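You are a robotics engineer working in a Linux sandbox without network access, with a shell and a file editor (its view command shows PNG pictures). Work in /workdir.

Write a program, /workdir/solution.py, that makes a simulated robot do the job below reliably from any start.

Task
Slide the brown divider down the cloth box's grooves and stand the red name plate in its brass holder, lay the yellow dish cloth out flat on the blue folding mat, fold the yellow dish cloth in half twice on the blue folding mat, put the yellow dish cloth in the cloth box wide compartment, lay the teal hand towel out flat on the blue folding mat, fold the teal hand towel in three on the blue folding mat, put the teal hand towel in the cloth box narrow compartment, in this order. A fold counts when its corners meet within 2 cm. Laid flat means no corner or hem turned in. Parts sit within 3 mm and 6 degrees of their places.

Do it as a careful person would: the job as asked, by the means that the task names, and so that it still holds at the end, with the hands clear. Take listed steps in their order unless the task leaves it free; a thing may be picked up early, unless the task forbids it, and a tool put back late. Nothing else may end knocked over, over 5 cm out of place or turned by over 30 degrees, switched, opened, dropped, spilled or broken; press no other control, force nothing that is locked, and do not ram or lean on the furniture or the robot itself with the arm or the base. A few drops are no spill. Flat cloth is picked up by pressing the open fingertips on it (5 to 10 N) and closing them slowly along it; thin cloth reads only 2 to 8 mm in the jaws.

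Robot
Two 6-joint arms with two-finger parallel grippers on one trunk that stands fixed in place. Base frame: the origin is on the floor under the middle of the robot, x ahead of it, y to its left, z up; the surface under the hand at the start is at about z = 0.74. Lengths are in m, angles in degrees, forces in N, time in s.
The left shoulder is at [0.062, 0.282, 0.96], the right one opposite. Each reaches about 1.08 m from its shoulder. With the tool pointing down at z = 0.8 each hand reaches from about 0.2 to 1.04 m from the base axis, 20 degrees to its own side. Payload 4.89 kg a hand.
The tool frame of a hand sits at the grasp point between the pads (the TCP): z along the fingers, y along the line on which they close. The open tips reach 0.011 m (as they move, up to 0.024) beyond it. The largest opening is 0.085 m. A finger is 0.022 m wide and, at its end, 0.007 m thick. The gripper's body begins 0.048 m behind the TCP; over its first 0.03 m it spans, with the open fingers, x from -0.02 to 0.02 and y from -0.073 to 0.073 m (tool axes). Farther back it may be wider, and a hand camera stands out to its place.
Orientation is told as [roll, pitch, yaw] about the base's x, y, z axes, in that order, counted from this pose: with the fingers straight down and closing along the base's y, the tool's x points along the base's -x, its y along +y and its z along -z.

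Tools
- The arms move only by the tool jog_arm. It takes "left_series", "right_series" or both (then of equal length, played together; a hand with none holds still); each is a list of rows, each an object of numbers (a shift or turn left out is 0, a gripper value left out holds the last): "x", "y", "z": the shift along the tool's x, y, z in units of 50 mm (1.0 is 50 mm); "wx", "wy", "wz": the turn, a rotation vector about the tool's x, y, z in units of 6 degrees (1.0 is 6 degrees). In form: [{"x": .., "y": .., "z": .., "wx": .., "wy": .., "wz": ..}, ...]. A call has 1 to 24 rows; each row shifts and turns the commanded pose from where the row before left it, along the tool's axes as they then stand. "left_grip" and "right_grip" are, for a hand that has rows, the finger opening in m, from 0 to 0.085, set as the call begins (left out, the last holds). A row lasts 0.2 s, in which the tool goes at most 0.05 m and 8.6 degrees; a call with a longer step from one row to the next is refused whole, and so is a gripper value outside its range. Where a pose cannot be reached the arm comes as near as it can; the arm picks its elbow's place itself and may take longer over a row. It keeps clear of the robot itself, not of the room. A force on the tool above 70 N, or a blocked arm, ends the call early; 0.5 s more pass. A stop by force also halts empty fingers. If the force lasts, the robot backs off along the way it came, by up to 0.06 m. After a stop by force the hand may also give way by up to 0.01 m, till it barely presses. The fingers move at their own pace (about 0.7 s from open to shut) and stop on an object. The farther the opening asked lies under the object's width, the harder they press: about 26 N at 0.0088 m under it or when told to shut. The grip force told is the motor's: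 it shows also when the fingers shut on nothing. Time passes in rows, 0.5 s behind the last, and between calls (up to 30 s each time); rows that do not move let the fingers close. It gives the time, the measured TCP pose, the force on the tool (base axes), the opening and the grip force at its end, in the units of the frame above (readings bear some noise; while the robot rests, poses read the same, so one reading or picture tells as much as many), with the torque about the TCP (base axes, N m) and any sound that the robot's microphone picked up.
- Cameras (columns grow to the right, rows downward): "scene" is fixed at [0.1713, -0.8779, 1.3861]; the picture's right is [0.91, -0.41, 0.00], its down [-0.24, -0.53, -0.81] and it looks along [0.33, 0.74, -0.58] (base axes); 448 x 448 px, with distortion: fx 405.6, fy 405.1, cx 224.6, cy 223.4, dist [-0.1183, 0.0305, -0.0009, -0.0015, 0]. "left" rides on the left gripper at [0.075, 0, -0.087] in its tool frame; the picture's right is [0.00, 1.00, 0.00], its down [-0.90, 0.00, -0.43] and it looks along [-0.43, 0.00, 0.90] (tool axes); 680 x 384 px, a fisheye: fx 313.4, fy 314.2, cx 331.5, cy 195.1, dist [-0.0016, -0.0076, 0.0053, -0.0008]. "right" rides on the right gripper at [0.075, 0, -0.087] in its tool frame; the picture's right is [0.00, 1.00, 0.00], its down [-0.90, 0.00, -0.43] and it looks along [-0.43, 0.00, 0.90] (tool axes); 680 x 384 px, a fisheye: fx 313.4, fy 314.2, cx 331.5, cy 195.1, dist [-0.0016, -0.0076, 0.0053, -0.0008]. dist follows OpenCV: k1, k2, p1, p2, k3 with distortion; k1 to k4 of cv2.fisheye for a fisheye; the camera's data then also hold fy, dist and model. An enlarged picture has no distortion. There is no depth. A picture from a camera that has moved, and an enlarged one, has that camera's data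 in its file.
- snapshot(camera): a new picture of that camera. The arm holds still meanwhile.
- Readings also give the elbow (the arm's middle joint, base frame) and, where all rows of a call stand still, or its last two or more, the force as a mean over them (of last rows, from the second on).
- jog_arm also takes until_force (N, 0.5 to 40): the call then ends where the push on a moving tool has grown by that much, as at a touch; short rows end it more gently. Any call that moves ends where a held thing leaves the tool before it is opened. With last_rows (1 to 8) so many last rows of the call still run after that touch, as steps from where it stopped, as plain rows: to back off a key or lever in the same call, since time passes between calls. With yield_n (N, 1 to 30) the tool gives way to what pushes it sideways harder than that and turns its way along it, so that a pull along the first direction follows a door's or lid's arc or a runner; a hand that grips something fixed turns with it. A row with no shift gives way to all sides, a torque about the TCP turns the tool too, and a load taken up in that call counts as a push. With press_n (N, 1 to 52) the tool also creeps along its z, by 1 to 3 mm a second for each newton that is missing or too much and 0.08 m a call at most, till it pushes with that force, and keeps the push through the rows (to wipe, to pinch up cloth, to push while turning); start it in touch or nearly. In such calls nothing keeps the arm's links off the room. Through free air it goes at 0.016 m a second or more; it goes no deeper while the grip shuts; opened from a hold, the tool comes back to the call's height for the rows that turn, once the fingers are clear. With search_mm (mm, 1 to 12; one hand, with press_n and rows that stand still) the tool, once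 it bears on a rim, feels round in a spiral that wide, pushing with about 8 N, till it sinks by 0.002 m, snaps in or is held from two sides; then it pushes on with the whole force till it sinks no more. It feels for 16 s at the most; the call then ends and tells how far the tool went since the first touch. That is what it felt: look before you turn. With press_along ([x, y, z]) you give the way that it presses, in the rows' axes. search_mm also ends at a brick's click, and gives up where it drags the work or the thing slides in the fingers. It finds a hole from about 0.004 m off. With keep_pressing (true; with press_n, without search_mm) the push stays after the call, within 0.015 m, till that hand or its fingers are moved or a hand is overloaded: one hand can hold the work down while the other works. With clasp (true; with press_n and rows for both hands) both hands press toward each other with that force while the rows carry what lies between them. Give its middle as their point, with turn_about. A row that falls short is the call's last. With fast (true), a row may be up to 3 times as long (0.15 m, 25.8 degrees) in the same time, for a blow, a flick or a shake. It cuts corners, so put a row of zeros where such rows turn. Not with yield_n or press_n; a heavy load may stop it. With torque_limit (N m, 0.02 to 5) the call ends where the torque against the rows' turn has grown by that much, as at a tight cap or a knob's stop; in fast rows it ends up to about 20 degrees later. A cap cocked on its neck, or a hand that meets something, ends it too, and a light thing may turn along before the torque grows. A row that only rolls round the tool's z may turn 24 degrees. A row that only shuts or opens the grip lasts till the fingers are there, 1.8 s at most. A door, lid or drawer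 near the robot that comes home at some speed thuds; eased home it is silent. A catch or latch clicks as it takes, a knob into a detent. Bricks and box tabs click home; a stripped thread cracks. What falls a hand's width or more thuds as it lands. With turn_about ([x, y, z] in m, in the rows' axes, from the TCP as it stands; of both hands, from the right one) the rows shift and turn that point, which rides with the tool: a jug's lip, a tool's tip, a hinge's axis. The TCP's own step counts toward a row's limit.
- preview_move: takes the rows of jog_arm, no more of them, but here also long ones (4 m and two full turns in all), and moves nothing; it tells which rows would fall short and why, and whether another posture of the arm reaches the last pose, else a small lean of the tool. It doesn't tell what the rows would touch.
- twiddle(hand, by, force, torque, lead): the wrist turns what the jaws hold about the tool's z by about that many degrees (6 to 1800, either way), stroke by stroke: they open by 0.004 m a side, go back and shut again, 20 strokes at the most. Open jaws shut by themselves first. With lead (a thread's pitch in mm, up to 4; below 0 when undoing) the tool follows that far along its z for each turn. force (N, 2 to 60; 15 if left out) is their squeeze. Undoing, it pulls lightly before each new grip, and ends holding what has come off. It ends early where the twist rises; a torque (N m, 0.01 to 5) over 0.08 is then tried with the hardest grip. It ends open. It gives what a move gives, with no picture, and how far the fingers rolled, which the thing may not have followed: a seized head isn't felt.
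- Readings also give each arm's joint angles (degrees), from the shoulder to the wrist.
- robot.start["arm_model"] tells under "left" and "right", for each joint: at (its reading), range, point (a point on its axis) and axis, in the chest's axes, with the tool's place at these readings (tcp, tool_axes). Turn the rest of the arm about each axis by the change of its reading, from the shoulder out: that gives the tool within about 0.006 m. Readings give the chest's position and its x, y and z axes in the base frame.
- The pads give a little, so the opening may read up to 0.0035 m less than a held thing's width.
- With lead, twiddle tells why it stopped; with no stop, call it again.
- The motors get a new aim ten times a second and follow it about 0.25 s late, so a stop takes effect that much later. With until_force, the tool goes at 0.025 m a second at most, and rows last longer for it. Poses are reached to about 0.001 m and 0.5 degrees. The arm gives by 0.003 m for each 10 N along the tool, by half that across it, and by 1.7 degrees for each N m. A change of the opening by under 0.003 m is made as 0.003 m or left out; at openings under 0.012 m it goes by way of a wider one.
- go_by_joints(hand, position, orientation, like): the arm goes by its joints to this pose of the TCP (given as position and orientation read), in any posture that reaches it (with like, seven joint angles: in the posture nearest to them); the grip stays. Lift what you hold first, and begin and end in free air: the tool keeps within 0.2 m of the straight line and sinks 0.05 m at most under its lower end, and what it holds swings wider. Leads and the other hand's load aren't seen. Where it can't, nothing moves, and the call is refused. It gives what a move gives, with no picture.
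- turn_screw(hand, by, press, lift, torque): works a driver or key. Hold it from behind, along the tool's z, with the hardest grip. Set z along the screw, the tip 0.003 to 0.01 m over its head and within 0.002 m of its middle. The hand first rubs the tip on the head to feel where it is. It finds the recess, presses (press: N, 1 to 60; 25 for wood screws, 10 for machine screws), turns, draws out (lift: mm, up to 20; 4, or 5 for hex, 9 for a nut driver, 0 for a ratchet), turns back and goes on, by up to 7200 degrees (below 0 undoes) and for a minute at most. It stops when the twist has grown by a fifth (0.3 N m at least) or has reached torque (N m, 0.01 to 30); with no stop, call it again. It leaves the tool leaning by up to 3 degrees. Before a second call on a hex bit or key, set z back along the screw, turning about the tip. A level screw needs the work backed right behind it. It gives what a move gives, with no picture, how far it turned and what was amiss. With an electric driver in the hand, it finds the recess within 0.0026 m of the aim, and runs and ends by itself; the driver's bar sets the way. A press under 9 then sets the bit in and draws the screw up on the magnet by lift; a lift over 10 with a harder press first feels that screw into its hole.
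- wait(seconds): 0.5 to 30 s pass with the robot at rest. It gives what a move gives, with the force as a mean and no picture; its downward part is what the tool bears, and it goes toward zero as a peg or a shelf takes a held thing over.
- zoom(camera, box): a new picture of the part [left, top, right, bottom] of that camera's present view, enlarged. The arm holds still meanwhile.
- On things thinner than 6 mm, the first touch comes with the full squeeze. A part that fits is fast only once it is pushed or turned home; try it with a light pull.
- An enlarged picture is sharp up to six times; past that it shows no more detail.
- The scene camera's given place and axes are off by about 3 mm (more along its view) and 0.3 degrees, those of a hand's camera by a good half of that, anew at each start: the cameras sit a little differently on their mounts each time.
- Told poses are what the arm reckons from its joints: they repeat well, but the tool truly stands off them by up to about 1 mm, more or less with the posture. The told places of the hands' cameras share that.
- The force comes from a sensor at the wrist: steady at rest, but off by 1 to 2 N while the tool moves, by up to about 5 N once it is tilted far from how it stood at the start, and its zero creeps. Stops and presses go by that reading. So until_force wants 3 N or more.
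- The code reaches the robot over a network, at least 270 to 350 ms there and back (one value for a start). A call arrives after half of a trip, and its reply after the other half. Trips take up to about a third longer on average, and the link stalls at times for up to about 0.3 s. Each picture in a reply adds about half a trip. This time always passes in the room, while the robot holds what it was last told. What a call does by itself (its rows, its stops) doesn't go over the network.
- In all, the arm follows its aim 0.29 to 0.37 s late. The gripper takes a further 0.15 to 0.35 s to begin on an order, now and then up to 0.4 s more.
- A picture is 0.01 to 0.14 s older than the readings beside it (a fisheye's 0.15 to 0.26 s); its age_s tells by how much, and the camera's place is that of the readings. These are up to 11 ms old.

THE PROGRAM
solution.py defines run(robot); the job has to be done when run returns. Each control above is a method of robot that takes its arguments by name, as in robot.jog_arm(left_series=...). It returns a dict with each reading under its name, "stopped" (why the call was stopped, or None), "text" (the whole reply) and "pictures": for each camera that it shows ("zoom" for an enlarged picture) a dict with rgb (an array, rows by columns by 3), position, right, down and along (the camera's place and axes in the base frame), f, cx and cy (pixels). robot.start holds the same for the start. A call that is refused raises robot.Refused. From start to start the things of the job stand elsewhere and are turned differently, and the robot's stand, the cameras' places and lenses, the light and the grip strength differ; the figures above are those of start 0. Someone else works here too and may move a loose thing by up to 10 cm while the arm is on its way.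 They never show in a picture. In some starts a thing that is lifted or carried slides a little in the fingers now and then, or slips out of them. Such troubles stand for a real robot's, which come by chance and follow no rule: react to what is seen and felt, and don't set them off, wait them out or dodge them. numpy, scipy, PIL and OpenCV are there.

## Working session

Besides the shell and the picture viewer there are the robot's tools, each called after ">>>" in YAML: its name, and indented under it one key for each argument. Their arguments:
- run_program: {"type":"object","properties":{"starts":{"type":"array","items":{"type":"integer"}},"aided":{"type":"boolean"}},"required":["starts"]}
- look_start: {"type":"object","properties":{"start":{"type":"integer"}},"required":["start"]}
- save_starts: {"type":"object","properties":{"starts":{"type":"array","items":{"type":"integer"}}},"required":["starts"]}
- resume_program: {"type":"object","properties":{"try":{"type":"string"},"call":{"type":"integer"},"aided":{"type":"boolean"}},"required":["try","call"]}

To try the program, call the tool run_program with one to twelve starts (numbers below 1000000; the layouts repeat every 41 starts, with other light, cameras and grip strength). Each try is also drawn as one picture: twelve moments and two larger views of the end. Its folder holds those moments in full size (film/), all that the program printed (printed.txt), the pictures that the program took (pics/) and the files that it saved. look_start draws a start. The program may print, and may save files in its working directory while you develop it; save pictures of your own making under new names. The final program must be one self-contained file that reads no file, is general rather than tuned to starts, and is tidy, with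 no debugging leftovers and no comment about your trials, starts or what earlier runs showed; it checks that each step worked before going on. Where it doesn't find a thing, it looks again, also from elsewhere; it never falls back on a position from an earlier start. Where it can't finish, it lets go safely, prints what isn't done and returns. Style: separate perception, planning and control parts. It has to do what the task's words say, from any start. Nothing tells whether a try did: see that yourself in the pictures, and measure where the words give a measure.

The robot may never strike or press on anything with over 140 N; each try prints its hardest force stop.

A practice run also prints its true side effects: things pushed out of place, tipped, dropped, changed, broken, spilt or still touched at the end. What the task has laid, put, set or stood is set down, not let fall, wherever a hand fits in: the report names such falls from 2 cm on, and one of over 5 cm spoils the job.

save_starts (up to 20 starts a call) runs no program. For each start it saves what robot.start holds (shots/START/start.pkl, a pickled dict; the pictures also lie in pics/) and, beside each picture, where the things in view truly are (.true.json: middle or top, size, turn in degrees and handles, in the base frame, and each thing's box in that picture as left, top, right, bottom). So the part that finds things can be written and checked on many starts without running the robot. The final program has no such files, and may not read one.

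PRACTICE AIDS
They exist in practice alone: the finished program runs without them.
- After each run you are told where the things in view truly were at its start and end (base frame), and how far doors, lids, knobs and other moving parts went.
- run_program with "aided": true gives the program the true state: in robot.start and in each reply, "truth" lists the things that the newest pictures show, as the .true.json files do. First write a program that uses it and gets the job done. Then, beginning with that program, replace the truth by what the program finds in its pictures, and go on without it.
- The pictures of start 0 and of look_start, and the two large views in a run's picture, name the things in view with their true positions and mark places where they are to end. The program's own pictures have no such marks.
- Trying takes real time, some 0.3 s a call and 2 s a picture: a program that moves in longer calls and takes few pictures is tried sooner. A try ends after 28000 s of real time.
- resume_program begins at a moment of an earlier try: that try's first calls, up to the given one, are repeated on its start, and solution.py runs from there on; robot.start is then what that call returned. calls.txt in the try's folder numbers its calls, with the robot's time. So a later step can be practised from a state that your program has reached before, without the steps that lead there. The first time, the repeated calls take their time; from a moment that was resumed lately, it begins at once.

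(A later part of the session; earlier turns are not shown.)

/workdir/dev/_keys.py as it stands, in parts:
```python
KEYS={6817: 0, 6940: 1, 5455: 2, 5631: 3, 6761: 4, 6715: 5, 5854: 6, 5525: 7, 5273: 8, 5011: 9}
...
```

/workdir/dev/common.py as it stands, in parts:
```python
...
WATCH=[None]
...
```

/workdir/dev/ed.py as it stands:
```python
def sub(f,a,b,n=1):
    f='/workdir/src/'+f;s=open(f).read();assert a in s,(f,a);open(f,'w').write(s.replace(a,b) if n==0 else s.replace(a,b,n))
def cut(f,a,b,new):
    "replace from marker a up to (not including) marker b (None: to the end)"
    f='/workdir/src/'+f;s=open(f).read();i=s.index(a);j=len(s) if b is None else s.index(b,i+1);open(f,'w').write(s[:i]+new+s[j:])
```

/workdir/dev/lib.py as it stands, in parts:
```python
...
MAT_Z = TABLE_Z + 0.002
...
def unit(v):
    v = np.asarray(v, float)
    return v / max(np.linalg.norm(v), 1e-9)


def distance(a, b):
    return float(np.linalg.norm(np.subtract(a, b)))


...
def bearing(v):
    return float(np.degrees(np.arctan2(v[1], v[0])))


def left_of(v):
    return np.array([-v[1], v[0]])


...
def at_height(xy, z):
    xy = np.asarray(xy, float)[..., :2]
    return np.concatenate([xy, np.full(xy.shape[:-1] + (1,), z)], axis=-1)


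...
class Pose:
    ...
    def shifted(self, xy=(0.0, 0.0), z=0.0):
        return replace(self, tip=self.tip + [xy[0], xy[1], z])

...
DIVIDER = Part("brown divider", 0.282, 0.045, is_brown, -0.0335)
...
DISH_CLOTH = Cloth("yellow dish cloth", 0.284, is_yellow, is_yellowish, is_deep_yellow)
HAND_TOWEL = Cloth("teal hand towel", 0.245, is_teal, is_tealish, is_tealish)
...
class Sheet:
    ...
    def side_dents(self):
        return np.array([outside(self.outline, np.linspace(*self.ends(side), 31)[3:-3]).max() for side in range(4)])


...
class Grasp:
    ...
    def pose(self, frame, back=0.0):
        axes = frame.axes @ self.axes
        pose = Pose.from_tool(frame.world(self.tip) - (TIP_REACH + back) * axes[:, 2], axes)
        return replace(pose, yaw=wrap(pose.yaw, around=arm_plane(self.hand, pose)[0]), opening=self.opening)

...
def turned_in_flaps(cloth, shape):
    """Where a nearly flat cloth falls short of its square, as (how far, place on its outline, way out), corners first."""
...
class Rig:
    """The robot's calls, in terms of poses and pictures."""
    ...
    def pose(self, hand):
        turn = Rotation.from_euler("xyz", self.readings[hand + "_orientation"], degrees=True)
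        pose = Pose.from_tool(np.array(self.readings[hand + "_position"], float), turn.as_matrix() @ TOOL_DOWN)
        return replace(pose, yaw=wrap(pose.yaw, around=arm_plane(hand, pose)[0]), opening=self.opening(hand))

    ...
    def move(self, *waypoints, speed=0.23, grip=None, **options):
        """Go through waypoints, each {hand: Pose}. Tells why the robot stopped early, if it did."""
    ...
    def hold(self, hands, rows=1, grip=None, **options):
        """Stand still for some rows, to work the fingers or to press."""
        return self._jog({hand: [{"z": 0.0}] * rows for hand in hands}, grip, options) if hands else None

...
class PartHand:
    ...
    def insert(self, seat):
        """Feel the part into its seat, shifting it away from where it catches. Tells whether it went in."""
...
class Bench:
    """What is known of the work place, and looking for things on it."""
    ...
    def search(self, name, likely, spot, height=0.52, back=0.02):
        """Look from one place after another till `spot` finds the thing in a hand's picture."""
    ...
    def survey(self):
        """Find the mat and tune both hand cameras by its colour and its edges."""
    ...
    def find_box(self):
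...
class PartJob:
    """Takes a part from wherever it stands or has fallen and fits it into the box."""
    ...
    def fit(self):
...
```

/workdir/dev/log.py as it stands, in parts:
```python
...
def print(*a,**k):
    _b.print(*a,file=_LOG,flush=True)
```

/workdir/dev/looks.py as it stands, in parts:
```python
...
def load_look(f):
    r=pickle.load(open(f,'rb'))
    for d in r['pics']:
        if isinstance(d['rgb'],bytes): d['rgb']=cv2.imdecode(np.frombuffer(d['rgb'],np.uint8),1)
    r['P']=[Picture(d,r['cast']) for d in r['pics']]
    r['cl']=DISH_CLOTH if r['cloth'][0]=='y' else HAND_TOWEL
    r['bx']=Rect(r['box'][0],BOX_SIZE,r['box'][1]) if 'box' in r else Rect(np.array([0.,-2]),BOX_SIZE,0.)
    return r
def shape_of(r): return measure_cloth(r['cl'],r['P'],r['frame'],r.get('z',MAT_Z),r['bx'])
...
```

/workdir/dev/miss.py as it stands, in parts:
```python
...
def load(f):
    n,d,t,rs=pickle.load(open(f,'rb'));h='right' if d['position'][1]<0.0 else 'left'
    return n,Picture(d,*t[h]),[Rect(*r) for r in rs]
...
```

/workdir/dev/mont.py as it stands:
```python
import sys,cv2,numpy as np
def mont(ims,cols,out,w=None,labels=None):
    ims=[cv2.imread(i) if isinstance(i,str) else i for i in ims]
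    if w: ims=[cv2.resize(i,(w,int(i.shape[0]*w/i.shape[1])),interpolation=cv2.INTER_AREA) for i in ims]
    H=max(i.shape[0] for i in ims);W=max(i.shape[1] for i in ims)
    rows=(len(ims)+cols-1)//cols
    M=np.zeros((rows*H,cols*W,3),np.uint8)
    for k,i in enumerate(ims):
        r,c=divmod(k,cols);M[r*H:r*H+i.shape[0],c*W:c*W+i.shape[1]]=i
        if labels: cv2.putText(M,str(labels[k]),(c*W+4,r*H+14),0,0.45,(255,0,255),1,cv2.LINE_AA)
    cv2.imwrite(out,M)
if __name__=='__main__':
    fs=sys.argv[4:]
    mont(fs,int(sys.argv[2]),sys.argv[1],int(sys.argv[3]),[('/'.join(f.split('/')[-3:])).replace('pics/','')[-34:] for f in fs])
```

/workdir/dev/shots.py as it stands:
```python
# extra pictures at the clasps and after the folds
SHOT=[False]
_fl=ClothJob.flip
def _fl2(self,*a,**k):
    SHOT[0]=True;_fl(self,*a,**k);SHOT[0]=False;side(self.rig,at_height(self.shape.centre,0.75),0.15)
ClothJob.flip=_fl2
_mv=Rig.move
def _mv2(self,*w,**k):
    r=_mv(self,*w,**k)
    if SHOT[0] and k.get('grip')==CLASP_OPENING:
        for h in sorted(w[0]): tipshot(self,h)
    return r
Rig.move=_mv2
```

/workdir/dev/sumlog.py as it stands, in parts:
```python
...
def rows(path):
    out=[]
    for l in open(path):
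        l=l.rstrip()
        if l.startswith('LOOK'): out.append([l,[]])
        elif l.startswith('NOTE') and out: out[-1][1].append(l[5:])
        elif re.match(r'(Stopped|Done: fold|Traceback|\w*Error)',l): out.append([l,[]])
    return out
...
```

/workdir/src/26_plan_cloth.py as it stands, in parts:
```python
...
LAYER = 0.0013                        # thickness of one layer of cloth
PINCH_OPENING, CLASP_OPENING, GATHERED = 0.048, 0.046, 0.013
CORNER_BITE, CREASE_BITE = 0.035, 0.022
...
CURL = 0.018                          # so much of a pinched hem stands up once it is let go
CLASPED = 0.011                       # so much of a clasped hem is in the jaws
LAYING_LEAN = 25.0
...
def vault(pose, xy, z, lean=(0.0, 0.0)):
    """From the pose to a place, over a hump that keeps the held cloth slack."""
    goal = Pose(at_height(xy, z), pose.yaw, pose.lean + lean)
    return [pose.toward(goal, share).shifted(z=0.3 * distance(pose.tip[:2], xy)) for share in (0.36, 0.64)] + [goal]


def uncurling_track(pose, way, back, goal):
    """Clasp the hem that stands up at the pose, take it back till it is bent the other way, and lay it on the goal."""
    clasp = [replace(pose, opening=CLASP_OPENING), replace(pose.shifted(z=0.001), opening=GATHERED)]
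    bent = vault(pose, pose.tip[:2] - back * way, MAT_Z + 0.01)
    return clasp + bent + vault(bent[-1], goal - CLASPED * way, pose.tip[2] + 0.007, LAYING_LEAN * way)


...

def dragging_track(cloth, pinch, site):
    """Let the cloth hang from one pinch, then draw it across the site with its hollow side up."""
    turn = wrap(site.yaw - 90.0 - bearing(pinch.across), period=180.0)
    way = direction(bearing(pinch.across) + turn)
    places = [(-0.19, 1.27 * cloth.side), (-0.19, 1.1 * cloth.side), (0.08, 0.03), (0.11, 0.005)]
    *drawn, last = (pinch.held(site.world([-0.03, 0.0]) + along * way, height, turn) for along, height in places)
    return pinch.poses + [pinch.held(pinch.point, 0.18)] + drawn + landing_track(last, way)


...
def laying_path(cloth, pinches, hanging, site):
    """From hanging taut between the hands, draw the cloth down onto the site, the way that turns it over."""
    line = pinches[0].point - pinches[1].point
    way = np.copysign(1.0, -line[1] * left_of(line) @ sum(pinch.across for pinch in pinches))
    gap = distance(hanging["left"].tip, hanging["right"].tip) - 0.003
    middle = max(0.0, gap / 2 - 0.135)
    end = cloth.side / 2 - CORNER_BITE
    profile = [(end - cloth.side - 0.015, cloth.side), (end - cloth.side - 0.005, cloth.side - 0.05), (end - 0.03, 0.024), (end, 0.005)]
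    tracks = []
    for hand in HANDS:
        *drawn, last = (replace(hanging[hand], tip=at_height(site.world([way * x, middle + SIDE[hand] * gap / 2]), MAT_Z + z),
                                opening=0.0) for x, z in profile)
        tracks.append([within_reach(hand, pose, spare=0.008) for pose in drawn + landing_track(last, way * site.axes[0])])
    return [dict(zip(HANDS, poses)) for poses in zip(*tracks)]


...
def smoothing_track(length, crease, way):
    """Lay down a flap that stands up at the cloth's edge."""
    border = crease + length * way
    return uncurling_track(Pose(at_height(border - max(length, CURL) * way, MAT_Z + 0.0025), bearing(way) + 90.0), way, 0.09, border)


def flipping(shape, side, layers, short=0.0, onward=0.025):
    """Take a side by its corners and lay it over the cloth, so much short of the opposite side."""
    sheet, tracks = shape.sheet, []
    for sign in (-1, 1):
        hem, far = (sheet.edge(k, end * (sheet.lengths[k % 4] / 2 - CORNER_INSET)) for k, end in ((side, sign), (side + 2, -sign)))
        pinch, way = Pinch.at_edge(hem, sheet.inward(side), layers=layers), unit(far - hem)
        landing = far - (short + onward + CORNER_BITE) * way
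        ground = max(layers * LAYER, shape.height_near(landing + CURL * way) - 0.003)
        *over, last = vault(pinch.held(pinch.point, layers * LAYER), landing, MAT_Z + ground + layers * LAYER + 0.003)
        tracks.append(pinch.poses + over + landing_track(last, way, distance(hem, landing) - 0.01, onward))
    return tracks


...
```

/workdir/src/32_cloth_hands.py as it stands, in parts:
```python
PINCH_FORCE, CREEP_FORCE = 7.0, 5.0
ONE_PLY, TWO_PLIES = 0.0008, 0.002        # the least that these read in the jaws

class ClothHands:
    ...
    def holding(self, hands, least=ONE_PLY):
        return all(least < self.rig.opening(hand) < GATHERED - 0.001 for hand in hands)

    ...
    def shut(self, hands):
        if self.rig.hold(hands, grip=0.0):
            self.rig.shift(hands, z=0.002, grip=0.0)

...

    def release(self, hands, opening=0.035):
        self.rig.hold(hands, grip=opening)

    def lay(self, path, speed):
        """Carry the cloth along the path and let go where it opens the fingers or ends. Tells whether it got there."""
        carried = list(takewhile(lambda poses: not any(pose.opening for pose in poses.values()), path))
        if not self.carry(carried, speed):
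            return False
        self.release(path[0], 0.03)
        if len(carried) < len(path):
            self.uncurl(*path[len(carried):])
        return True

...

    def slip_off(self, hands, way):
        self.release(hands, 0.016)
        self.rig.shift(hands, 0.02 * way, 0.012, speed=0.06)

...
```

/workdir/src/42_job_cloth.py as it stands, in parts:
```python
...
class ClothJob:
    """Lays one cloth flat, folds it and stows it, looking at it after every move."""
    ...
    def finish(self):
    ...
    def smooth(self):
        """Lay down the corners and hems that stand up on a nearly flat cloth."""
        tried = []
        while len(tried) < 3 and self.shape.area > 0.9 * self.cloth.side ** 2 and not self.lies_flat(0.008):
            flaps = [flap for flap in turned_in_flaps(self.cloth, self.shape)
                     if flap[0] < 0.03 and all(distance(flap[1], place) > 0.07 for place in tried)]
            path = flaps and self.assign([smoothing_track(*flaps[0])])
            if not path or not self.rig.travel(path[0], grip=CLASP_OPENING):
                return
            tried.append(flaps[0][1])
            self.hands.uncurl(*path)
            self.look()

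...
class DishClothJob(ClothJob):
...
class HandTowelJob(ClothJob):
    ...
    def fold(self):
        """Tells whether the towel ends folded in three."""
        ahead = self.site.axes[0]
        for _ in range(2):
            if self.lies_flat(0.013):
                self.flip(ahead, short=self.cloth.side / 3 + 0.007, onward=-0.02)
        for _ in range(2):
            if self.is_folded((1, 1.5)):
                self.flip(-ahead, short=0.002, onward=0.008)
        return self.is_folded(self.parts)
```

View /tmp/m.png

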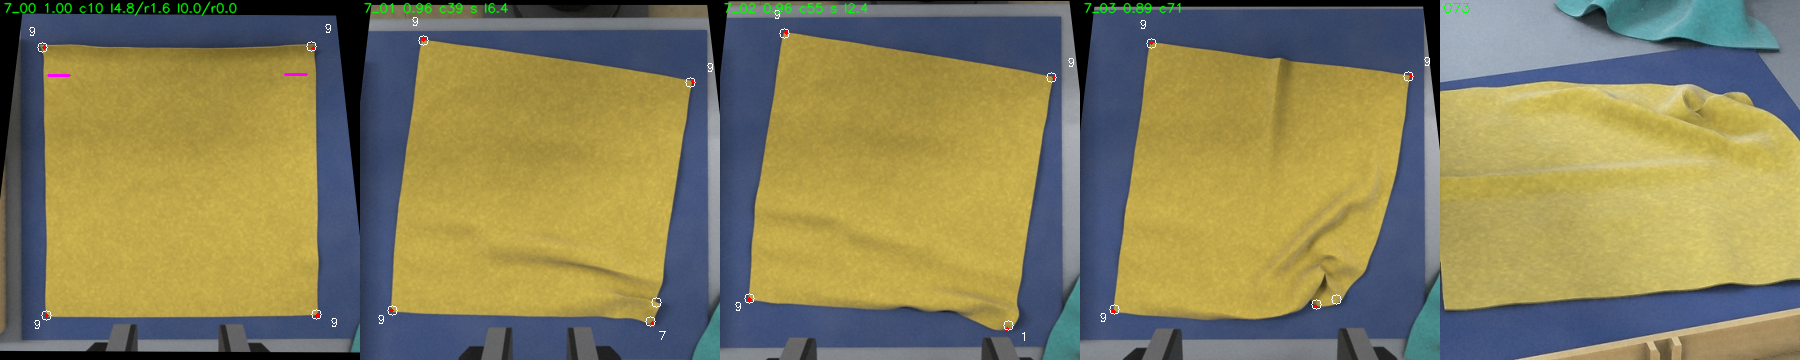

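```bash
cd /workdir && cat > dev/cstat.py <<'E'
import sys,re;sys.path.insert(0,'/workdir/dev')
from looks import *
out=[]
for f in sorted(glob.glob('runs/063_start*/look*.pkl')):
    r=pickle.load(open(f,'rb'))
    if not r['truth'] or r['truth']['lies_open']<0.9: continue
    r=load_look(f);sh=shape_of(r)
    if sh is None: continue
    out.append((f,r['cl'].side,np.array(r['truth']['own_corners']),r['pinches'],r['note'],sh))
pickle.dump(out,open('/tmp/flat.pkl','wb'));print(len(out))
E
time python3 dev/cstat.py
cat > /tmp/a.py <<'E'
import sys,re;sys.path.insert(0,'/workdir/dev')
from looks import *
D=pickle.load(open('/tmp/flat.pkl','rb'));rows=[]
for f,side,C,P,note,sh in D:
    m=re.search(r'l([\d.]+)/r([\d.]+)',note)
    if len(P)!=2 or not m or 'F' in note: continue
    P=sorted(P,key=lambda p:-p[0][1])
    if P[0][0][1]-P[1][0][1]<0.1: continue
    for (p,d),o in zip(P,(m[1],m[2])):
        k=np.linalg.norm(C[:,:2]-p,axis=1).argmin();v=C[k,:2]-p
        rows.append((side,round((C[k,2]-.742)*1000),round(abs(v@left_of(d))*1000),round(abs(v@d)*1000),float(o)))
for s in (.284,.245): print(s,' '.join('z%d(%d,%d):%.1f'%r[1:] for r in sorted(rows) if r[0]==s))
E
python3 /tmp/a.py
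```

```text
106
0.284 z1(30,20):8.1 z1(31,15):8.1 z1(31,18):2.4 z1(32,16):3.3 z1(32,17):9.6 z1(34,17):4.4 z1(35,19):2.9 z2(25,8):2.6 z2(27,8):3.5 z3(31,18):2.9 z4(33,2):2.6 z5(33,16):2.2 z6(23,7):2.9 z6(31,17):4.0 z7(30,17):1.9 z8(30,18):4.8 z8(31,22):2.2 z8(32,15):1.9 z10(19,10):1.9 z10(20,11):1.9 z10(31,17):6.3 z10(32,17):2.3 z11(27,15):1.9 z11(27,17):3.8 z12(6,14):3.3 z12(27,16):3.2 z18(25,14):2.9 z18(31,16):3.6
0.245 z1(20,16):4.8 z1(28,17):2.3 z1(29,1):2.3 z1(29,16):3.2 z1(30,16):3.2 z1(32,16):3.6 z1(32,18):3.6 z1(33,16):2.4 z1(33,17):2.5 z1(33,17):2.7 z2(23,20):4.3 z8(30,16):2.4 z9(26,17):3.6 z10(27,18):2.4 z10(28,17):3.2 z12(27,14):3.2 z13(29,19):6.7 z14(30,17):2.7 z15(27,14):3.6 z22(29,16):4.0
real	3m18.047s
user	2m8.580s
sys	0m20.253s
```

```bash
cd /workdir && cat > dev/ev.py <<'E'
import re,numpy as np
def events(path):
    E=[]
    for l in open(path):
        m=re.match(r'\s+#(\d+) jog (\d+) rows real \S+ clock (\S+) (\{.*?\}) (.*)',l)
        if m:
            e=dict(n=int(m[1]),clock=float(m[3]),args=eval(m[4]),H={},C=None,notes=[],text=m[5])
            for h in re.findall(r"\('[lr]'.*?\], [-0-9.e]+, [-0-9.e]+, [-0-9.e]+\)",m[5]):
                h=eval(h);e['H'][h[0]]=dict(tip=np.array(h[1])*1000-[0,0,742],yaw=h[2],lean=h[3],F=h[4],o=h[5]*1000)
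            E.append(e)
        elif l.startswith('   C') and E: E[-1]['C']=np.array([[int(v) for v in c.split(',')] for c in l.split()[1:]],float)
        elif E and l.startswith(('NOTE','LOOK')): E[-1]['notes'].append(l.strip())
    return E
E
cat > /tmp/a.py <<'E'
import sys,glob;sys.path.insert(0,'/workdir/dev')
from ev import *
rows=[]
for f in sorted(glob.glob('runs/063_*/log.txt')):
    E=events(f);area=0;name=''
    for i,e in enumerate(E):
        for n in e['notes']:
            if n.startswith('LOOK'): area=float(n.split()[6]);name=n.split()[2];i0=i
        if area>0.85 and any(re.match(r'NOTE l[\d.]+/r',n) for n in e['notes']) and e['C'] is not None and i+6<len(E) and 'until_force' in E[i+2]['args']:
            j=next(j for j in range(i+3,i+9) if 'left_grip' in E[j]['args'] or 'right_grip' in E[j]['args'])
            if len(E[j]['H'])<2 or E[i0+1]['C'] is None: continue
            for h in 'lr':
                t=e['H'][h]['tip'];k=np.linalg.norm(e['C']-t,axis=1).argmin()
                c0=E[i0+1]['C'][k];w=(t-E[i-4]['H'][h]['tip'])[:2];w/=np.linalg.norm(w)
                if abs(w[0])<0.9 and abs(w[1])<0.9: continue
                L=E[j-1];way=np.sign(L['H'][h]['tip'][0]-L['C'][:,0].mean())
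                def rel(e,t): return '%3.0f,%2.0f'%(way*(e['C'][k][0]-t[0]),e['C'][k][2])
                rows.append((name,c0[2],'%s z%2.0f bite %2.0f shut %3.0f,%2.0f o%.1f land %s(tip z%2.0f) o%.1f open %s end %s  %s #%d'%(name,c0[2],(t-c0)[:2]@w,(e['C'][k]-t)[:2]@w,e['C'][k][2],e['H'][h]['o'],rel(L,L['H'][h]['tip']),L['H'][h]['tip'][2],L['H'][h]['o'],rel(E[j],L['H'][h]['tip']),rel(E[j+1],L['H'][h]['tip']),f.split('/')[1][9:],e['n'])))
for r in sorted(rows): print(r[2])
E
python3 /tmp/a.py
```

```text
t z 1 bite 21 shut  -3, 3 o4.8 land  -1,12(tip z11) o2.4 open   0,15 end  53,16  13 #838
t z 1 bite 27 shut  -1, 4 o3.2 land  -1,12(tip z 9) o3.2 open  -6,31 end  47, 6  13 #526
t z 1 bite 28 shut   1, 2 o3.2 land  -1,10(tip z 9) o2.7 open  -6,26 end  33, 2  20 #383
t z 1 bite 28 shut   3, 3 o2.7 land  -0,12(tip z 9) o2.7 open -10,22 end  38, 4  21 #335
t z 1 bite 29 shut   1, 2 o3.6 land  -0,10(tip z 9) o2.4 open  -8,24 end  30, 2  20 #351
t z 1 bite 29 shut  -0, 1 o2.3 land  -0,11(tip z11) o2.3 open  -9,17 end  33, 1  18 #384
t z 1 bite 30 shut  -0, 1 o3.2 land  -1,11(tip z10) o3.2 open   2,28 end  30, 1  13 #803
t z 1 bite 32 shut  -1, 1 o3.2 land  -0,10(tip z10) o2.7 open  -5,23 end  34, 2  20 #446
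t z 1 bite 32 shut  -1, 1 o3.6 land  -1, 8(tip z 8) o2.7 open  -2,28 end  31, 3  20 #415
t z 1 bite 32 shut  -2, 1 o3.6 land  -0,11(tip z10) o2.9 open  -1,10 end  33, 3  13 #769
t z 1 bite 33 shut   0, 1 o2.4 land  -1,10(tip z10) o2.4 open  -9,20 end  34, 2  4 #451
t z 1 bite 34 shut  -2, 1 o2.5 land  -1,11(tip z11) o2.5 open  -9,15 end  33, 3  21 #335
t z 2 bite 33 shut  -4, 1 o4.0 land  -1, 9(tip z10) o2.4 open   1,28 end  29, 1  13 #560
t z 5 bite 33 shut  -2,27 o1.9 land  -0,35(tip z10) o1.9 open  13,36 end  31, 1  13 #526
t z 7 bite 31 shut  -2,16 o4.4 land  -1,25(tip z 9) o2.4 open   0,25 end  27, 1  20 #446
t z 8 bite 35 shut  -3,28 o2.4 land   0,32(tip z 9) o2.0 open  10,33 end  30, 1  20 #351
t z 9 bite 23 shut   1,16 o3.6 land   0,23(tip z 9) o1.7 open   7,29 end  18, 1  18 #349
t z10 bite 29 shut  -2,15 o3.2 land  -0,24(tip z10) o1.6 open   9,21 end  15, 1  20 #383
t z10 bite 31 shut  -2, 9 o2.4 land   0,18(tip z10) o2.4 open  11,19 end  25, 1  13 #717
t z12 bite 29 shut  -2,17 o3.2 land  -0,26(tip z10) o2.3 open   8,31 end  31, 1  18 #384
t z13 bite 30 shut  -3,21 o6.7 land   0,30(tip z 9) o2.9 open  12,30 end  28, 1  13 #838
t z14 bite 29 shut  -1,23 o3.2 land   1,32(tip z 8) o2.9 open  10,29 end  30, 1  13 #560
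t z14 bite 30 shut  -1,29 o2.7 land  -0,37(tip z10) o1.6 open   7,39 end  28, 1  20 #415
t z15 bite 24 shut   0,16 o3.6 land  -0,25(tip z10) o3.2 open   6,24 end  29, 1  13 #803
t z22 bite 29 shut  -3,28 o4.0 land   0,34(tip z 8) o1.9 open  10,33 end  28, 1  4 #451
y z 0 bite 38 shut  -4, 1 o4.1 land  -1,10(tip z10) o2.2 open -11, 2 end  13,18  14 #542
y z 1 bite 28 shut  -1, 8 o9.6 land  -2, 5(tip z10) o8.3 open   0,21 end  25, 2  4 #268
y z 1 bite 29 shut   2,12 o3.3 land  -0,22(tip z10) o2.2 open   3,30 end  25, 6  14 #661
y z 1 bite 30 shut  -1, 8 o8.1 land  -3,32(tip z10) o7.5 open  10,27 end  25, 5  6 #508
y z 1 bite 30 shut  -2, 1 o2.4 land  -0, 9(tip z 9) o2.4 open  -6,22 end  29, 2  13 #189
y z 1 bite 32 shut  -4, 9 o8.1 land  -1,19(tip z10) o2.9 open   7,11 end  19, 1  6 #508
y z 1 bite 33 shut  -3, 7 o2.7 land  -0,15(tip z10) o2.7 open  -0,24 end  34, 1  21 #180
y z 1 bite 36 shut  -1,13 o2.9 land   1,19(tip z 9) o2.6 open  -2,19 end  24, 1  11 #412
y z 1 bite 36 shut  -3, 4 o4.5 land  -1,13(tip z11) o2.6 open  -4, 3 end  41,10  11 #329
y z 1 bite 40 shut -14, 1 o4.4 land -15, 9(tip z11) o3.0 open -19,22 end  56,11  14 #605
y z 2 bite 26 shut  -1,17 o3.5 land  -0,27(tip z10) o3.5 open   5,21 end  32, 2  11 #412
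y z 2 bite 26 shut  -2,17 o2.6 land  -0,26(tip z10) o2.6 open   4,23 end  32, 2  11 #487
y z 2 bite 32 shut  -2,12 o4.5 land  -0,21(tip z10) o2.6 open   2,28 end  38, 4  11 #186
y z 3 bite 27 shut   2, 4 o4.1 land  -0,14(tip z11) o2.2 open  12,16 end  29, 1  14 #627
y z 3 bite 29 shut  -4,13 o6.7 land  -0,23(tip z 9) o2.6 open  -6,29 end  32, 1  11 #329
y z 3 bite 32 shut  -2, 2 o2.9 land  -0,10(tip z 9) o2.9 open  -6,24 end  31, 1  11 #560
y z 4 bite 34 shut   0, 2 o2.6 land  -0,11(tip z10) o2.6 open  10,13 end  26, 1  11 #487
y z 5 bite 32 shut  -0, 9 o2.2 land  -0,18(tip z10) o2.2 open -11,17 end  29, 1  14 #583
y z 6 bite 23 shut  -1,15 o2.9 land  -1,23(tip z 9) o2.9 open   4,11 end  27, 2  11 #560
y z 6 bite 29 shut   1,23 o2.9 land  -0,33(tip z 9) o2.9 open  11,32 end  36, 1  17 #345
y z 6 bite 31 shut  -3,28 o4.0 land   0,37(tip z10) o1.9 open  11,35 end  36, 3  13 #189
y z 7 bite 34 shut  -3,10 o1.9 land  -0,21(tip z10) o1.9 open   4,22 end  12, 3  11 #446
y z 8 bite 29 shut  -2, 6 o3.1 land  -0,15(tip z10) o2.9 open  -4,27 end  30, 1  17 #345
y z 8 bite 33 shut  -2,25 o2.2 land   1,34(tip z10) o2.2 open  11,35 end  35, 1  14 #697
y z 8 bite 33 shut  -2,27 o4.8 land   0,33(tip z 9) o3.0 open  10,34 end  39, 1  14 #661
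y z 8 bite 34 shut  -3,19 o1.9 land  -0,27(tip z10) o1.9 open  -2,31 end  35, 1  14 #697
y z 9 bite 34 shut  -2,10 o2.3 land   0,20(tip z10) o2.3 open -10,26 end  40, 2  6 #456
y z11 bite 28 shut  -1,14 o3.8 land   0,22(tip z10) o1.6 open   7,25 end  16, 3  11 #595
y z11 bite 30 shut  -3,11 o1.9 land   0,22(tip z12) o1.9 open   3,28 end  15, 3  11 #521
y z12 bite  9 shut  -3,26 o3.3 land   2,35(tip z 9) o3.3 open  11,28 end  38, 1  14 #583
y z12 bite 30 shut  -2,14 o3.2 land   0,24(tip z11) o1.9 open  11,13 end  14, 3  4 #268
y z12 bite 31 shut  -2,13 o1.6 land  -0,24(tip z10) o1.6 open  11,24 end  18, 1  11 #186
y z13 bite 30 shut   1, 2 o2.7 land  -0, 9(tip z 8) o2.7 open  -1,27 end  32, 2  21 #180
y z13 bite 30 shut   2,15 o6.7 land  -1,23(tip z12) o2.2 open  -1,34 end  46, 8  14 #605
y z18 bite 25 shut  -1,23 o2.9 land   0,30(tip z 9) o2.9 open  11,24 end  34, 1  11 #446
y z18 bite 34 shut  -0,19 o3.6 land   1,29(tip z 9) o3.2 open  10,24 end  30, 1  6 #456
```

```bash
cd /workdir && cat > /tmp/a.py <<'E'
import sys,re;sys.path.insert(0,'/workdir/dev')
from looks import *
D=pickle.load(open('/tmp/flat.pkl','rb'))
for f,side,C,P,note,sh in D:
    cl=DISH_CLOTH if side>.26 else HAND_TOWEL
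    k=[np.linalg.norm(C[:,:2]-c,axis=1).argmin() for c in sh.sheet.corners]
    def ch(c):
        reach=np.linalg.norm(sh.outline-c,axis=1);return np.percentile(sh.rim[reach<reach.min()+0.02],80)
    fl=turned_in_flaps(cl,sh)
    print(f[14:-4].replace('/look',''),cl.name[0],'%.3f'%(sh.area/side**2),' '.join('%2.0f/%2.0f'%((C[j,2]-.742)*1e3,ch(c)*1e3) for j,c in zip(k,sh.sheet.corners)),'med %.0f'%(1e3*np.median(sh.heights[sh.mask])),[round(x[0]*1e3) for x in fl][:6],note[:40])
E
python3 /tmp/a.py
```

```text
11_02 y 0.935 12/ 6  5/ 6  1/25  1/ 9 med 2 [61, 12, 26, 12, 6] s s s s s 
11_03 y 0.932 12/ 7  2/ 5  1/18  1/ 8 med 2 [60, 13, 7, 25, 15, 6] l1.6/r4.5 
11_04 y 1.010  1/ 6  9/ 7  1/ 4 17/ 9 med 2 [10] s 
11_05 y 1.013  1/ 7  9/ 5  1/ 4 16/ 9 med 2 [6] F1 l2.6/r2.6 
11_10 y 0.993 20/ 8  2/ 9  2/ 1  1/ 3 med 1 [19] s 
11_11 y 0.980 20/10  1/ 9  3/ 2  1/ 6 med 2 [29, 6] l6.7/r4.5 
11_12 y 0.989  1/ 6 20/13  5/ 6 17/13 med 2 [21, 8] s s 
11_15 y 0.968  1/ 7 18/11  5/ 9  4/ 8 med 2 [14, 11, 9, 6] s s s s 
11_16 y 0.933  2/15 18/10  1/ 9  1/13 med 5 [17, 16, 15, 13, 11, 11] l2.9/r3.5 
11_17 y 0.977  1/ 6  8/ 9  7/ 9 15/12 med 2 [14, 14] s s 
11_18 y 0.991  1/ 6 18/10  7/ 9 10/ 9 med 2 [9] l1.9/r2.9 
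11_19 y 0.985  1/ 8 19/12  1/ 9  3/ 3 med 3 [13, 13, 10, 9] s s s s 
11_20 y 0.935  2/12 19/10  1/ 8  4/ 8 med 3 [20, 18, 7, 17, 15, 11] l2.6/r2.6 
11_21 y 0.987  1/ 5  6/ 9 11/ 6 12/ 8 med 1 [13, 13] s s 
11_22 y 0.957  1/10 10/12 11/ 8  9/11 med 5 [23, 11, 8, 13, 12] l1.9/r1.9 
11_23 y 0.985  1/ 8 18/10  5/ 9  3/ 2 med 2 [16, 16, 8] s s s 
11_24 y 0.960  6/12 18/ 9  4/ 6  3/ 2 med 1 [17, 15, 7, 11, 7] l2.9/r2.9 
11_25 y 0.986  1/ 5 10/12 11/ 8 11/ 9 med 2 [15, 10] s s 
11_26 y 0.978  1/ 8 10/11 11/ 9 10/10 med 2 [19, 10, 7] l3.8/r1.9 
11_27 y 1.002  1/ 6 18/10  6/ 8  3/ 2 med 2 [13, 10] s s 
11_28 y 1.002  1/ 8 18/12  5/ 8  3/ 2 med 2 [10, 10] F1 l2.6/r1.9 
13_03 y 0.983 13/ 9  6/ 7  1/ 2 12/ 6 med 2 [9, 8] s s 
13_04 y 0.977 11/10  6/ 8  1/ 5 12/10 med 4 [9, 7] l2.4/r4.0 
13_05 y 1.017  4/ 6  1/ 6  1/ 5 11/ 6 med 2 [] F1 l2.4/r2.9 
13_09 y 0.988  4/ 4  3/ 9 21/15  1/ 5 med 2 [12] s 
13_10 y 1.016  4/ 4  1/ 3 13/ 5  1/ 5 med 1 [] F1 l2.9/r1.9 
13_22 t 0.897  1/ 5  1/10  1/ 3  3/-0 med 0 [32, 18, 13, 6, 24, 16] s s s s s s s s s 
13_24 t 0.966 11/ 9  6/11  2/ 4 15/ 9 med 4 [19, 7] s s 
13_25 t 0.978 11/ 7  5/ 9  2/ 2 13/ 6 med 2 [17] l4.0/r3.2 
13_26 t 0.973  1/ 6  1/ 8  7/ 6  6/ 9 med 3 [15, 9] s s 
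13_27 t 0.997  1/ 5  1/ 5  7/ 6  1/ 6 med 2 [11] F3 l4.8/r2.9 
13_32 t 0.946  1/ 4  2/ 6 11/ 6 10/ 8 med 2 [50, 12, 17, 11] s s s s 
13_33 t 0.949  1/ 5  2/ 6 10/ 6  5/12 med 2 [47, 22, 14, 10] l2.4/r4.3 
13_34 t 0.889  1/15  5/ 5 10/12  1/ 5 med 4 [54, 29, 22, 13, 12, 10] s s s s s s s s 
13_35 t 0.906  1/13  5/ 5 10/11  1/ 5 med 3 [49, 25, 22, 11, 10, 9] l3.6/r4.3 
13_36 t 0.970  8/ 8  1/ 5 21/12 14/ 8 med 2 [20, 15] s s 
13_37 t 0.995  1/ 8  1/ 6 15/ 8 14/ 6 med 1 [20, 9] l3.6/r3.2 
13_38 t 0.979  7/ 6  7/10  1/ 6  5/ 8 med 3 [17, 7] s s 
13_39 t 0.997 13/ 8  1/ 6  1/ 3  1/ 9 med 1 [13, 12] l4.8/r6.7 
13_40 t 0.925 11/ 8  1/ 5 18/ 9 13/ 6 med 2 [33, 11, 20, 11, 10, 10] s s s s s s s 
13_41 t 0.935  9/ 8  1/ 6 13/ 6 13/ 7 med 5 [24, 10, 9, 8, 12, 9] l2.4/r1.9 
13_42 t 0.986  1/ 7  5/ 5  6/ 6  1/ 5 med 2 [12, 8] s s 
13_43 t 0.989  1/ 8  5/ 6  4/ 8  1/ 5 med 3 [10, 7] F3 l2.4/r4.8 
14_04 y 0.996  3/ 8  1/ 6 10/ 5  5/ 2 med 1 [9] s 
14_05 y 0.988  1/ 9  1/ 8 10/11  5/ 5 med 3 [9] l6.3/r4.4 
14_14 y 0.985  3/ 2  4/ 9  1/ 7 20/13 med 2 [17, 14] s s 
14_15 y 0.996  2/ 2  2/ 9  1/ 6 17/13 med 2 [11] F1 l4.4/r1.9 
14_21 y 0.928  0/ 9 16/15  8/ 9 12/12 med 5 [36, 15, 8, 28, 14, 7] s s s s s s s 
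14_23 y 0.940 14/10 13/10  9/ 6 16/12 med 2 [47, 11, 9, 7, 28] s s s s s 
14_24 y 0.960 12/ 8 13/10  1/ 8  5/ 6 med 1 [46, 18, 25] l2.2/r3.3 
14_27 y 0.984 15/ 9  1/ 7  4/ 6  8/ 5 med 2 [25, 11] s s 
14_28 y 0.982 15/12  1/ 8  8/ 9  8/ 8 med 3 [26, 10] l4.8/r3.3 
14_29 y 0.975  7/ 7 10/16  3/ 7  2/10 med 3 [19, 15] s s 
14_30 y 0.999  8/ 5  1/ 7  4/ 8  8/ 9 med 1 [22] l1.9/r2.2 
14_31 y 0.959 16/12  1/ 8  7/ 8  9/ 6 med 2 [22, 14, 8, 7] s s s s 
14_32 y 0.972  9/ 8  1/ 6  8/ 8  9/ 6 med 2 [13, 13, 6, 7, 7] F1 l3.3/r2.2 
17_02 y 0.990  3/ 3  9/ 7  1/ 8  1/ 1 med 2 [8, 7] F1 l3.1/r4.4 
17_10 y 0.979  2/ 4 14/10  8/10  9/ 6 med 3 [9, 8, 6] s s s 
17_11 y 0.949  2/ 2  3/14  7/ 8  8/ 3 med 2 [31, 10, 22, 13] l2.9/r3.1 
17_12 y 0.963  2/ 1 13/ 9  6/ 8  1/ 8 med 2 [12, 9, 7, 9, 8, 6] s s s s s s 
17_13 y 0.994  1/ 2 12/10  3/ 6  1/ 6 med 2 [6] F1 l3.9/r2.3 
18_02 y 1.005  5/ 9  1/ 1  1/ 1 12/ 6 med 1 [8] s 
18_03 y 1.006  5/ 9  1/ 2  1/ 1 12/ 6 med 1 [7] F1 l3.2/r4.8 
18_10 t 0.993  1/ 8  9/ 8  1/ 5  2/ 2 med 2 [10, 8] s s 
18_11 t 1.007  1/ 8  9/ 6  1/ 5  2/-0 med 0 [10, 8] l2.3/r3.6 
18_12 t 1.003  1/ 1 13/ 8  1/ 1 10/ 7 med 1 [16, 9] s s 
18_13 t 1.002  1/ 2 12/ 9  1/ 2 18/ 7 med 2 [12, 6] l2.3/r3.2 
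18_14 t 1.003  2/ 8 11/ 8  1/ 8 12/ 8 med 1 [7] F3 l2.1/r2.1 
20_05 y 0.989  3/ 1 15/ 8 12/ 9 14/ 6 med 2 [6] F1 l7.2/r2.0 
20_11 t 0.987  8/ 6  3/ 6  1/ 7  1/ 2 med 1 [23] s 
20_12 t 0.995  8/ 3  3/ 4  1/ 5  1/-1 med -2 [22] l3.6/r2.4 
20_13 t 1.004  8/ 2  1/ 1 10/ 6 11/10 med -1 [14] s 
20_14 t 0.998  8/ 5  1/ 2 10/ 6  7/ 9 med 2 [11] l3.2/r3.2 
20_15 t 0.994 13/10  3/ 9  9/ 9  1/ 4 med 4 [10] s 
20_16 t 1.008 14/ 8  3/ 6  4/ 9  1/ 2 med 1 [15] l3.6/r2.7 
20_17 t 1.001  7/ 5  1/ 6 10/ 8 12/11 med 1 [15] s 
20_18 t 1.005  7/ 6  1/ 6 10/ 6  1/ 6 med 2 [8] l4.4/r3.2 
20_19 t 1.001  1/ 1 14/ 8  4/ 6 10/ 5 med 1 [7] F3 l4.8/r3.2 
21_02 y 0.932 13/ 7  1/ 3  1/ 7 11/19 med 2 [20, 17, 28, 19, 10] s s s s s 
21_03 y 0.916 13/ 9  1/ 6  1/ 5  1/13 med 3 [20, 8, 6, 25, 20, 11] l2.7/r2.7 
21_04 y 0.977 10/ 6  1/ 4 12/ 6  5/ 5 med 1 [12, 8] s s 
21_05 y 1.005 10/ 8  1/ 6 11/ 5  5/ 4 med 1 [6] F1 l2.5/r3.5 
21_10 t 0.942  1/ 2  1/13 14/ 9  1/ 0 med 2 [26, 16, 12, 10, 7] s s s s s s 
21_11 t 0.968  1/ 3  3/13 13/ 8  1/ 1 med 2 [11, 6, 6] l2.5/r2.7 
21_12 t 0.999 11/11 13/ 9 12/ 8  1/ 2 med 1 [] F3 l2.7/r4.5 
21_17 t 0.975  1/ 4 11/ 7  1/ 2 16/ 9 med 2 [14, 6] s s 
21_18 t 0.980  1/ 5 11/ 9  1/ 3 13/ 9 med 2 [7] F3 l3.5/r8.0 
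22_02 y 0.966 11/15  1/12  1/ 8 10/13 med 8 [7, 7, 6] F1 l2.8/r2.4 
22_09 y 1.004  9/ 9  1/ 8  1/ 5 12/ 9 med 2 [7] F1 l2.0/r2.4 
4_04 y 0.994  1/14 11/ 9  2/ 8  1/ 2 med 3 [12, 9] s s 
4_05 y 0.974  1/16 12/ 9  1/ 8  1/ 2 med 3 [17, 8, 8, 6] l9.6/r3.2 
4_06 y 1.006  3/ 4 21/16  1/ 2 15/ 8 med 2 [14] s 
4_07 y 1.013  3/ 4 17/12  1/ 2 15/ 8 med 2 [] F1 l3.2/r4.0 
4_14 t 0.994  1/ 1  1/ 6  7/ 9 27/19 med 1 [21] s 
4_15 t 0.997  1/ 2  1/ 8  7/ 9 22/16 med 2 [9, 7] l4.0/r2.4 
4_16 t 0.977 17/15  8/ 9  1/ 7  4/ 5 med 5 [11, 8] s s 
4_17 t 0.992 15/12  8/ 8  1/ 5  4/ 3 med 3 [6] F3 l4.5/r5.1 
4_23 t 0.944 10/ 7  1/ 6  3/ 4 15/10 med 3 [18, 11, 9, 7] s s s s 
4_24 t 0.996  8/ 6  1/ 8  4/ 4 16/11 med 3 [] F3 l2.4/r4.0 
6_06 y 0.997  1/ 2 14/ 8 14/ 8 10/ 6 med 2 [24] s 
6_07 y 1.008  1/-1 14/ 7 13/ 7 16/ 9 med -1 [9] F1 l2.9/r2.0 
6_19 y 0.980 18/11 12/ 8 12/ 5 10/ 8 med 2 [17, 10] l2.3/r3.6 
6_20 y 0.947  1/ 2  1/10  4/ 9  1/ 8 med 2 [18, 15, 15, 8, 8, 7] s s s s s s s 
6_21 y 0.968  1/ 2  1/ 9  1/ 6  1/ 9 med 2 [24, 6] l8.1/r8.1 
6_22 y 0.990  5/ 8 10/ 5 14/11 10/ 9 med 2 [14, 8] s s 
6_23 y 0.983  5/11 10/ 9  9/12 11/12 med 5 [11, 7] F1 l2.9/r2.0 
```

```bash
cd /workdir && python3 - <<'E'
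import sys;sys.path.insert(0,'dev')
from ed import *
P='26_plan_cloth.py'
cut(P,'def uncurling_track','def dragging_track','''def uncurling_track(pose, way, goal, back=0.075):
    """Clasp the hem that stands up at the pose, take it back till it is bent the other way, and lay it on the goal."""
    clasp = [replace(pose, opening=CLASP_OPENING), replace(pose, opening=GATHERED)]
    bent = vault(pose, pose.tip[:2] - back * way, MAT_Z + 0.025, LAYING_LEAN * way)
    return clasp + bent + vault(bent[-1], goal - CLASPED * way, pose.tip[2] + 0.005)


def landing_track(pose, way, onward=0.01, **uncurling):
    """Set a pinched hem down at the pose, then take the curl out of it and lay it that much farther on."""
    hem = pose.tip[:2] + CORNER_BITE * way
    return [pose] + uncurling_track(pose.shifted((CORNER_BITE - CURL - 0.002) * way, -0.001), way, hem + onward * way, **uncurling)


''')
sub(P,"MAT_Z + 0.0025), bearing(way) + 90.0), way, 0.09, border)","MAT_Z + 0.004), bearing(way) + 90.0), way, border)")
sub(P,"    end = cloth.side / 2 - CORNER_BITE\n","    end = cloth.side / 2 - CORNER_BITE - 0.005\n")
sub(P,"def flipping(shape, side, layers, short=0.0, onward=0.025):","def flipping(shape, side, layers, short=0.0, onward=0.0, **uncurling):")
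sub(P,"landing_track(last, way, distance(hem, landing) - 0.01, onward))","landing_track(last, way, onward, **uncurling))")
sub(P,"MAT_Z + ground + layers * LAYER + 0.003)","MAT_Z + ground + layers * LAYER + 0.0035)")
J='42_job_cloth.py'
sub(J,"onward=-0.02)","onward=-0.01, back=0.12)")
sub(J,"onward=0.008)","onward=0.005, back=0.11)")
sub(J,"if flap[0] < 0.03 and all(distance(flap[1], place) > 0.07 for place in tried)]","""if flap[0] < 0.03 and all(distance(flap[1], place) > 0.07 for place in tried)
                     and np.linalg.norm(self.shape.sheet.corners - flap[1], axis=1).min() < 0.04]""")
sub(J,"self.hands.uncurl(*path)","self.hands.uncurl(path, list(path[0]), most=0.003)")
H='32_cloth_hands.py'
cut(H,"        self.release(path[0], 0.03)","    def slip_off",'''        if len(carried) == len(path):
            self.release(path[0])
            return True
        doubled = [hand for hand in path[0] if self.holding([hand], TWO_PLIES)]
        self.release(doubled)
        self.uncurl(path[len(carried):], doubled)
        return True

    def uncurl(self, path, free, most=GATHERED):
        """Shut the free hands' hovering fingers on a standing hem, take it along the path and slip off it."""
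        rig, hands = self.rig, list(path[0])
        rig.move(path[0], speed=0.04, grip=dict.fromkeys(free, CLASP_OPENING))
        for opening in ((CLASP_OPENING + GATHERED) / 2, GATHERED):
            rig.hold(free, grip=opening)
        self.shut(free)
        if any(ONE_PLY < rig.opening(hand) < most for hand in hands):
            rig.move(*path[2:], speed=0.12)
        self.slip_off(hands, unit((path[-1][hands[0]].tip - path[-2][hands[0]].tip)[:2]))

''')
sub(H,"def release(self, hands, opening=0.035)","def release(self, hands, opening=0.03)")
sub(H,"ONE_PLY, TWO_PLIES = 0.0008, 0.002 ","ONE_PLY, TWO_PLIES = 0.0008, 0.0018")
E
cat > dev/one.py <<'E'
# one cloth per start; stops at a clock limit
class Timeout(Exception): pass
_lk=ClothJob.look
def _lk2(self,*a):
    _lk(self,*a)
    if self.rig.readings['clock']>LIMIT+(150 if self.shape.area<0.7*self.cloth.side**2 and self.shape.sheet.side_dents.max()<0.008 else 0): raise Timeout()
ClothJob.look=_lk2
@guarded
def run(robot):
    rig=Rig(robot);bench=Bench(rig);bench.survey()
    key=KEYS.get(round(robot.start['left_position'][0]*1e4),0);mode=MODES[key]
    if mode=='D': PartJob(bench,DIVIDER).fit()
    bench.find_box()
    J=DishClothJob(bench,HAND_TOWEL) if mode=='Y' else HandTowelJob(bench,DISH_CLOTH)
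    WATCH[0]=J.cloth.name
    try: J.finish();_b.print('DONE')
    except (StepFailed,Timeout) as e: _b.print('FAILED',e)
    side(rig,at_height(J.shape.centre,0.75),0.15)
E
python3 dev/keys.py 0 2 4 7 11 17 1 5 18 20 21 22 && echo "MODES='YYYYYYTTDTDT';LIMIT=560" >> dev/_keys.py; cat dev/_keys.py; dev/b.sh dev/_keys.py dev/shots.py dev/one.py; python3 dev/feas4.py
```

```text
KEYS={5776: 0, 7025: 1, 5884: 2, 5928: 3, 6696: 4, 6715: 5, 5510: 6, 5273: 7, 5525: 8, 5455: 9, 5631: 10, 5011: 11}
MODES='YYYYYYTTDTDT';LIMIT=560
built
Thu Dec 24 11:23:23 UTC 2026
0.52 -0.13 F1:l1/25,r1/25g70 F2:l2/25,r2/25g24 ST:r5/8g99 TA:l1/25,r1/25g99 TB:l1/25,r1/25g99 TS:l7/9,r7/9g47
0.52 0.02 F1:l1/25,r1/25g68 F2:l2/25,r2/25g24 ST:r5/8g99 TA:l1/25,r1/25g99 TB:l1/25,r1/25g99 TS:l4/6,r4/6g46
0.57 0.07 F1:l1/25,r1/25g67 F2:l2/25,r2/25g24 ST:r5/8g99 TA:l1/25,r1/25g99 TB:l1/25,r1/25g99 TS:l4/6,r4/6g58
0.57 -0.13 F1:l1/25,r1/25g68 F2:l2/25,r2/25g24 ST:r5/8g99 TA:l1/25,r1/25g99 TB:l1/25,r1/25g99 TS:l7/11,r7/9g54
0.62 -0.13 F1:l1/25,r1/25g68 F2:l2/25,r2/25g24 ST:r5/8g99 TA:l1/25,r1/25g99 TB:l1/25,r1/25g99 TS:l4/16,r4/6g36
0.67 -0.13 F1:l1/25,r1/25g67 F2:l2/25,r2/25g24 ST:r5/8g99 TA:l1/25,r1/25g99 TB:l1/25,r1/25g99 TS:l4/22,r4/6g54
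0.67 -0.08 F1:l1/25,r1/25g66 F2:l2/25,r2/25g24 ST:r5/8g99 TA:l1/25,r1/25g99 TB:l1/25,r1/25g99 TS:l4/13,r4/6g41
0.67 0.02 F1:l1/25,r1/25g67 F2:l2/25,r2/25g24 ST:r5/8g99 TA:l1/25,r1/25g99 TB:l1/25,r1/25g99 TS:l4/6,r4/6g55
```

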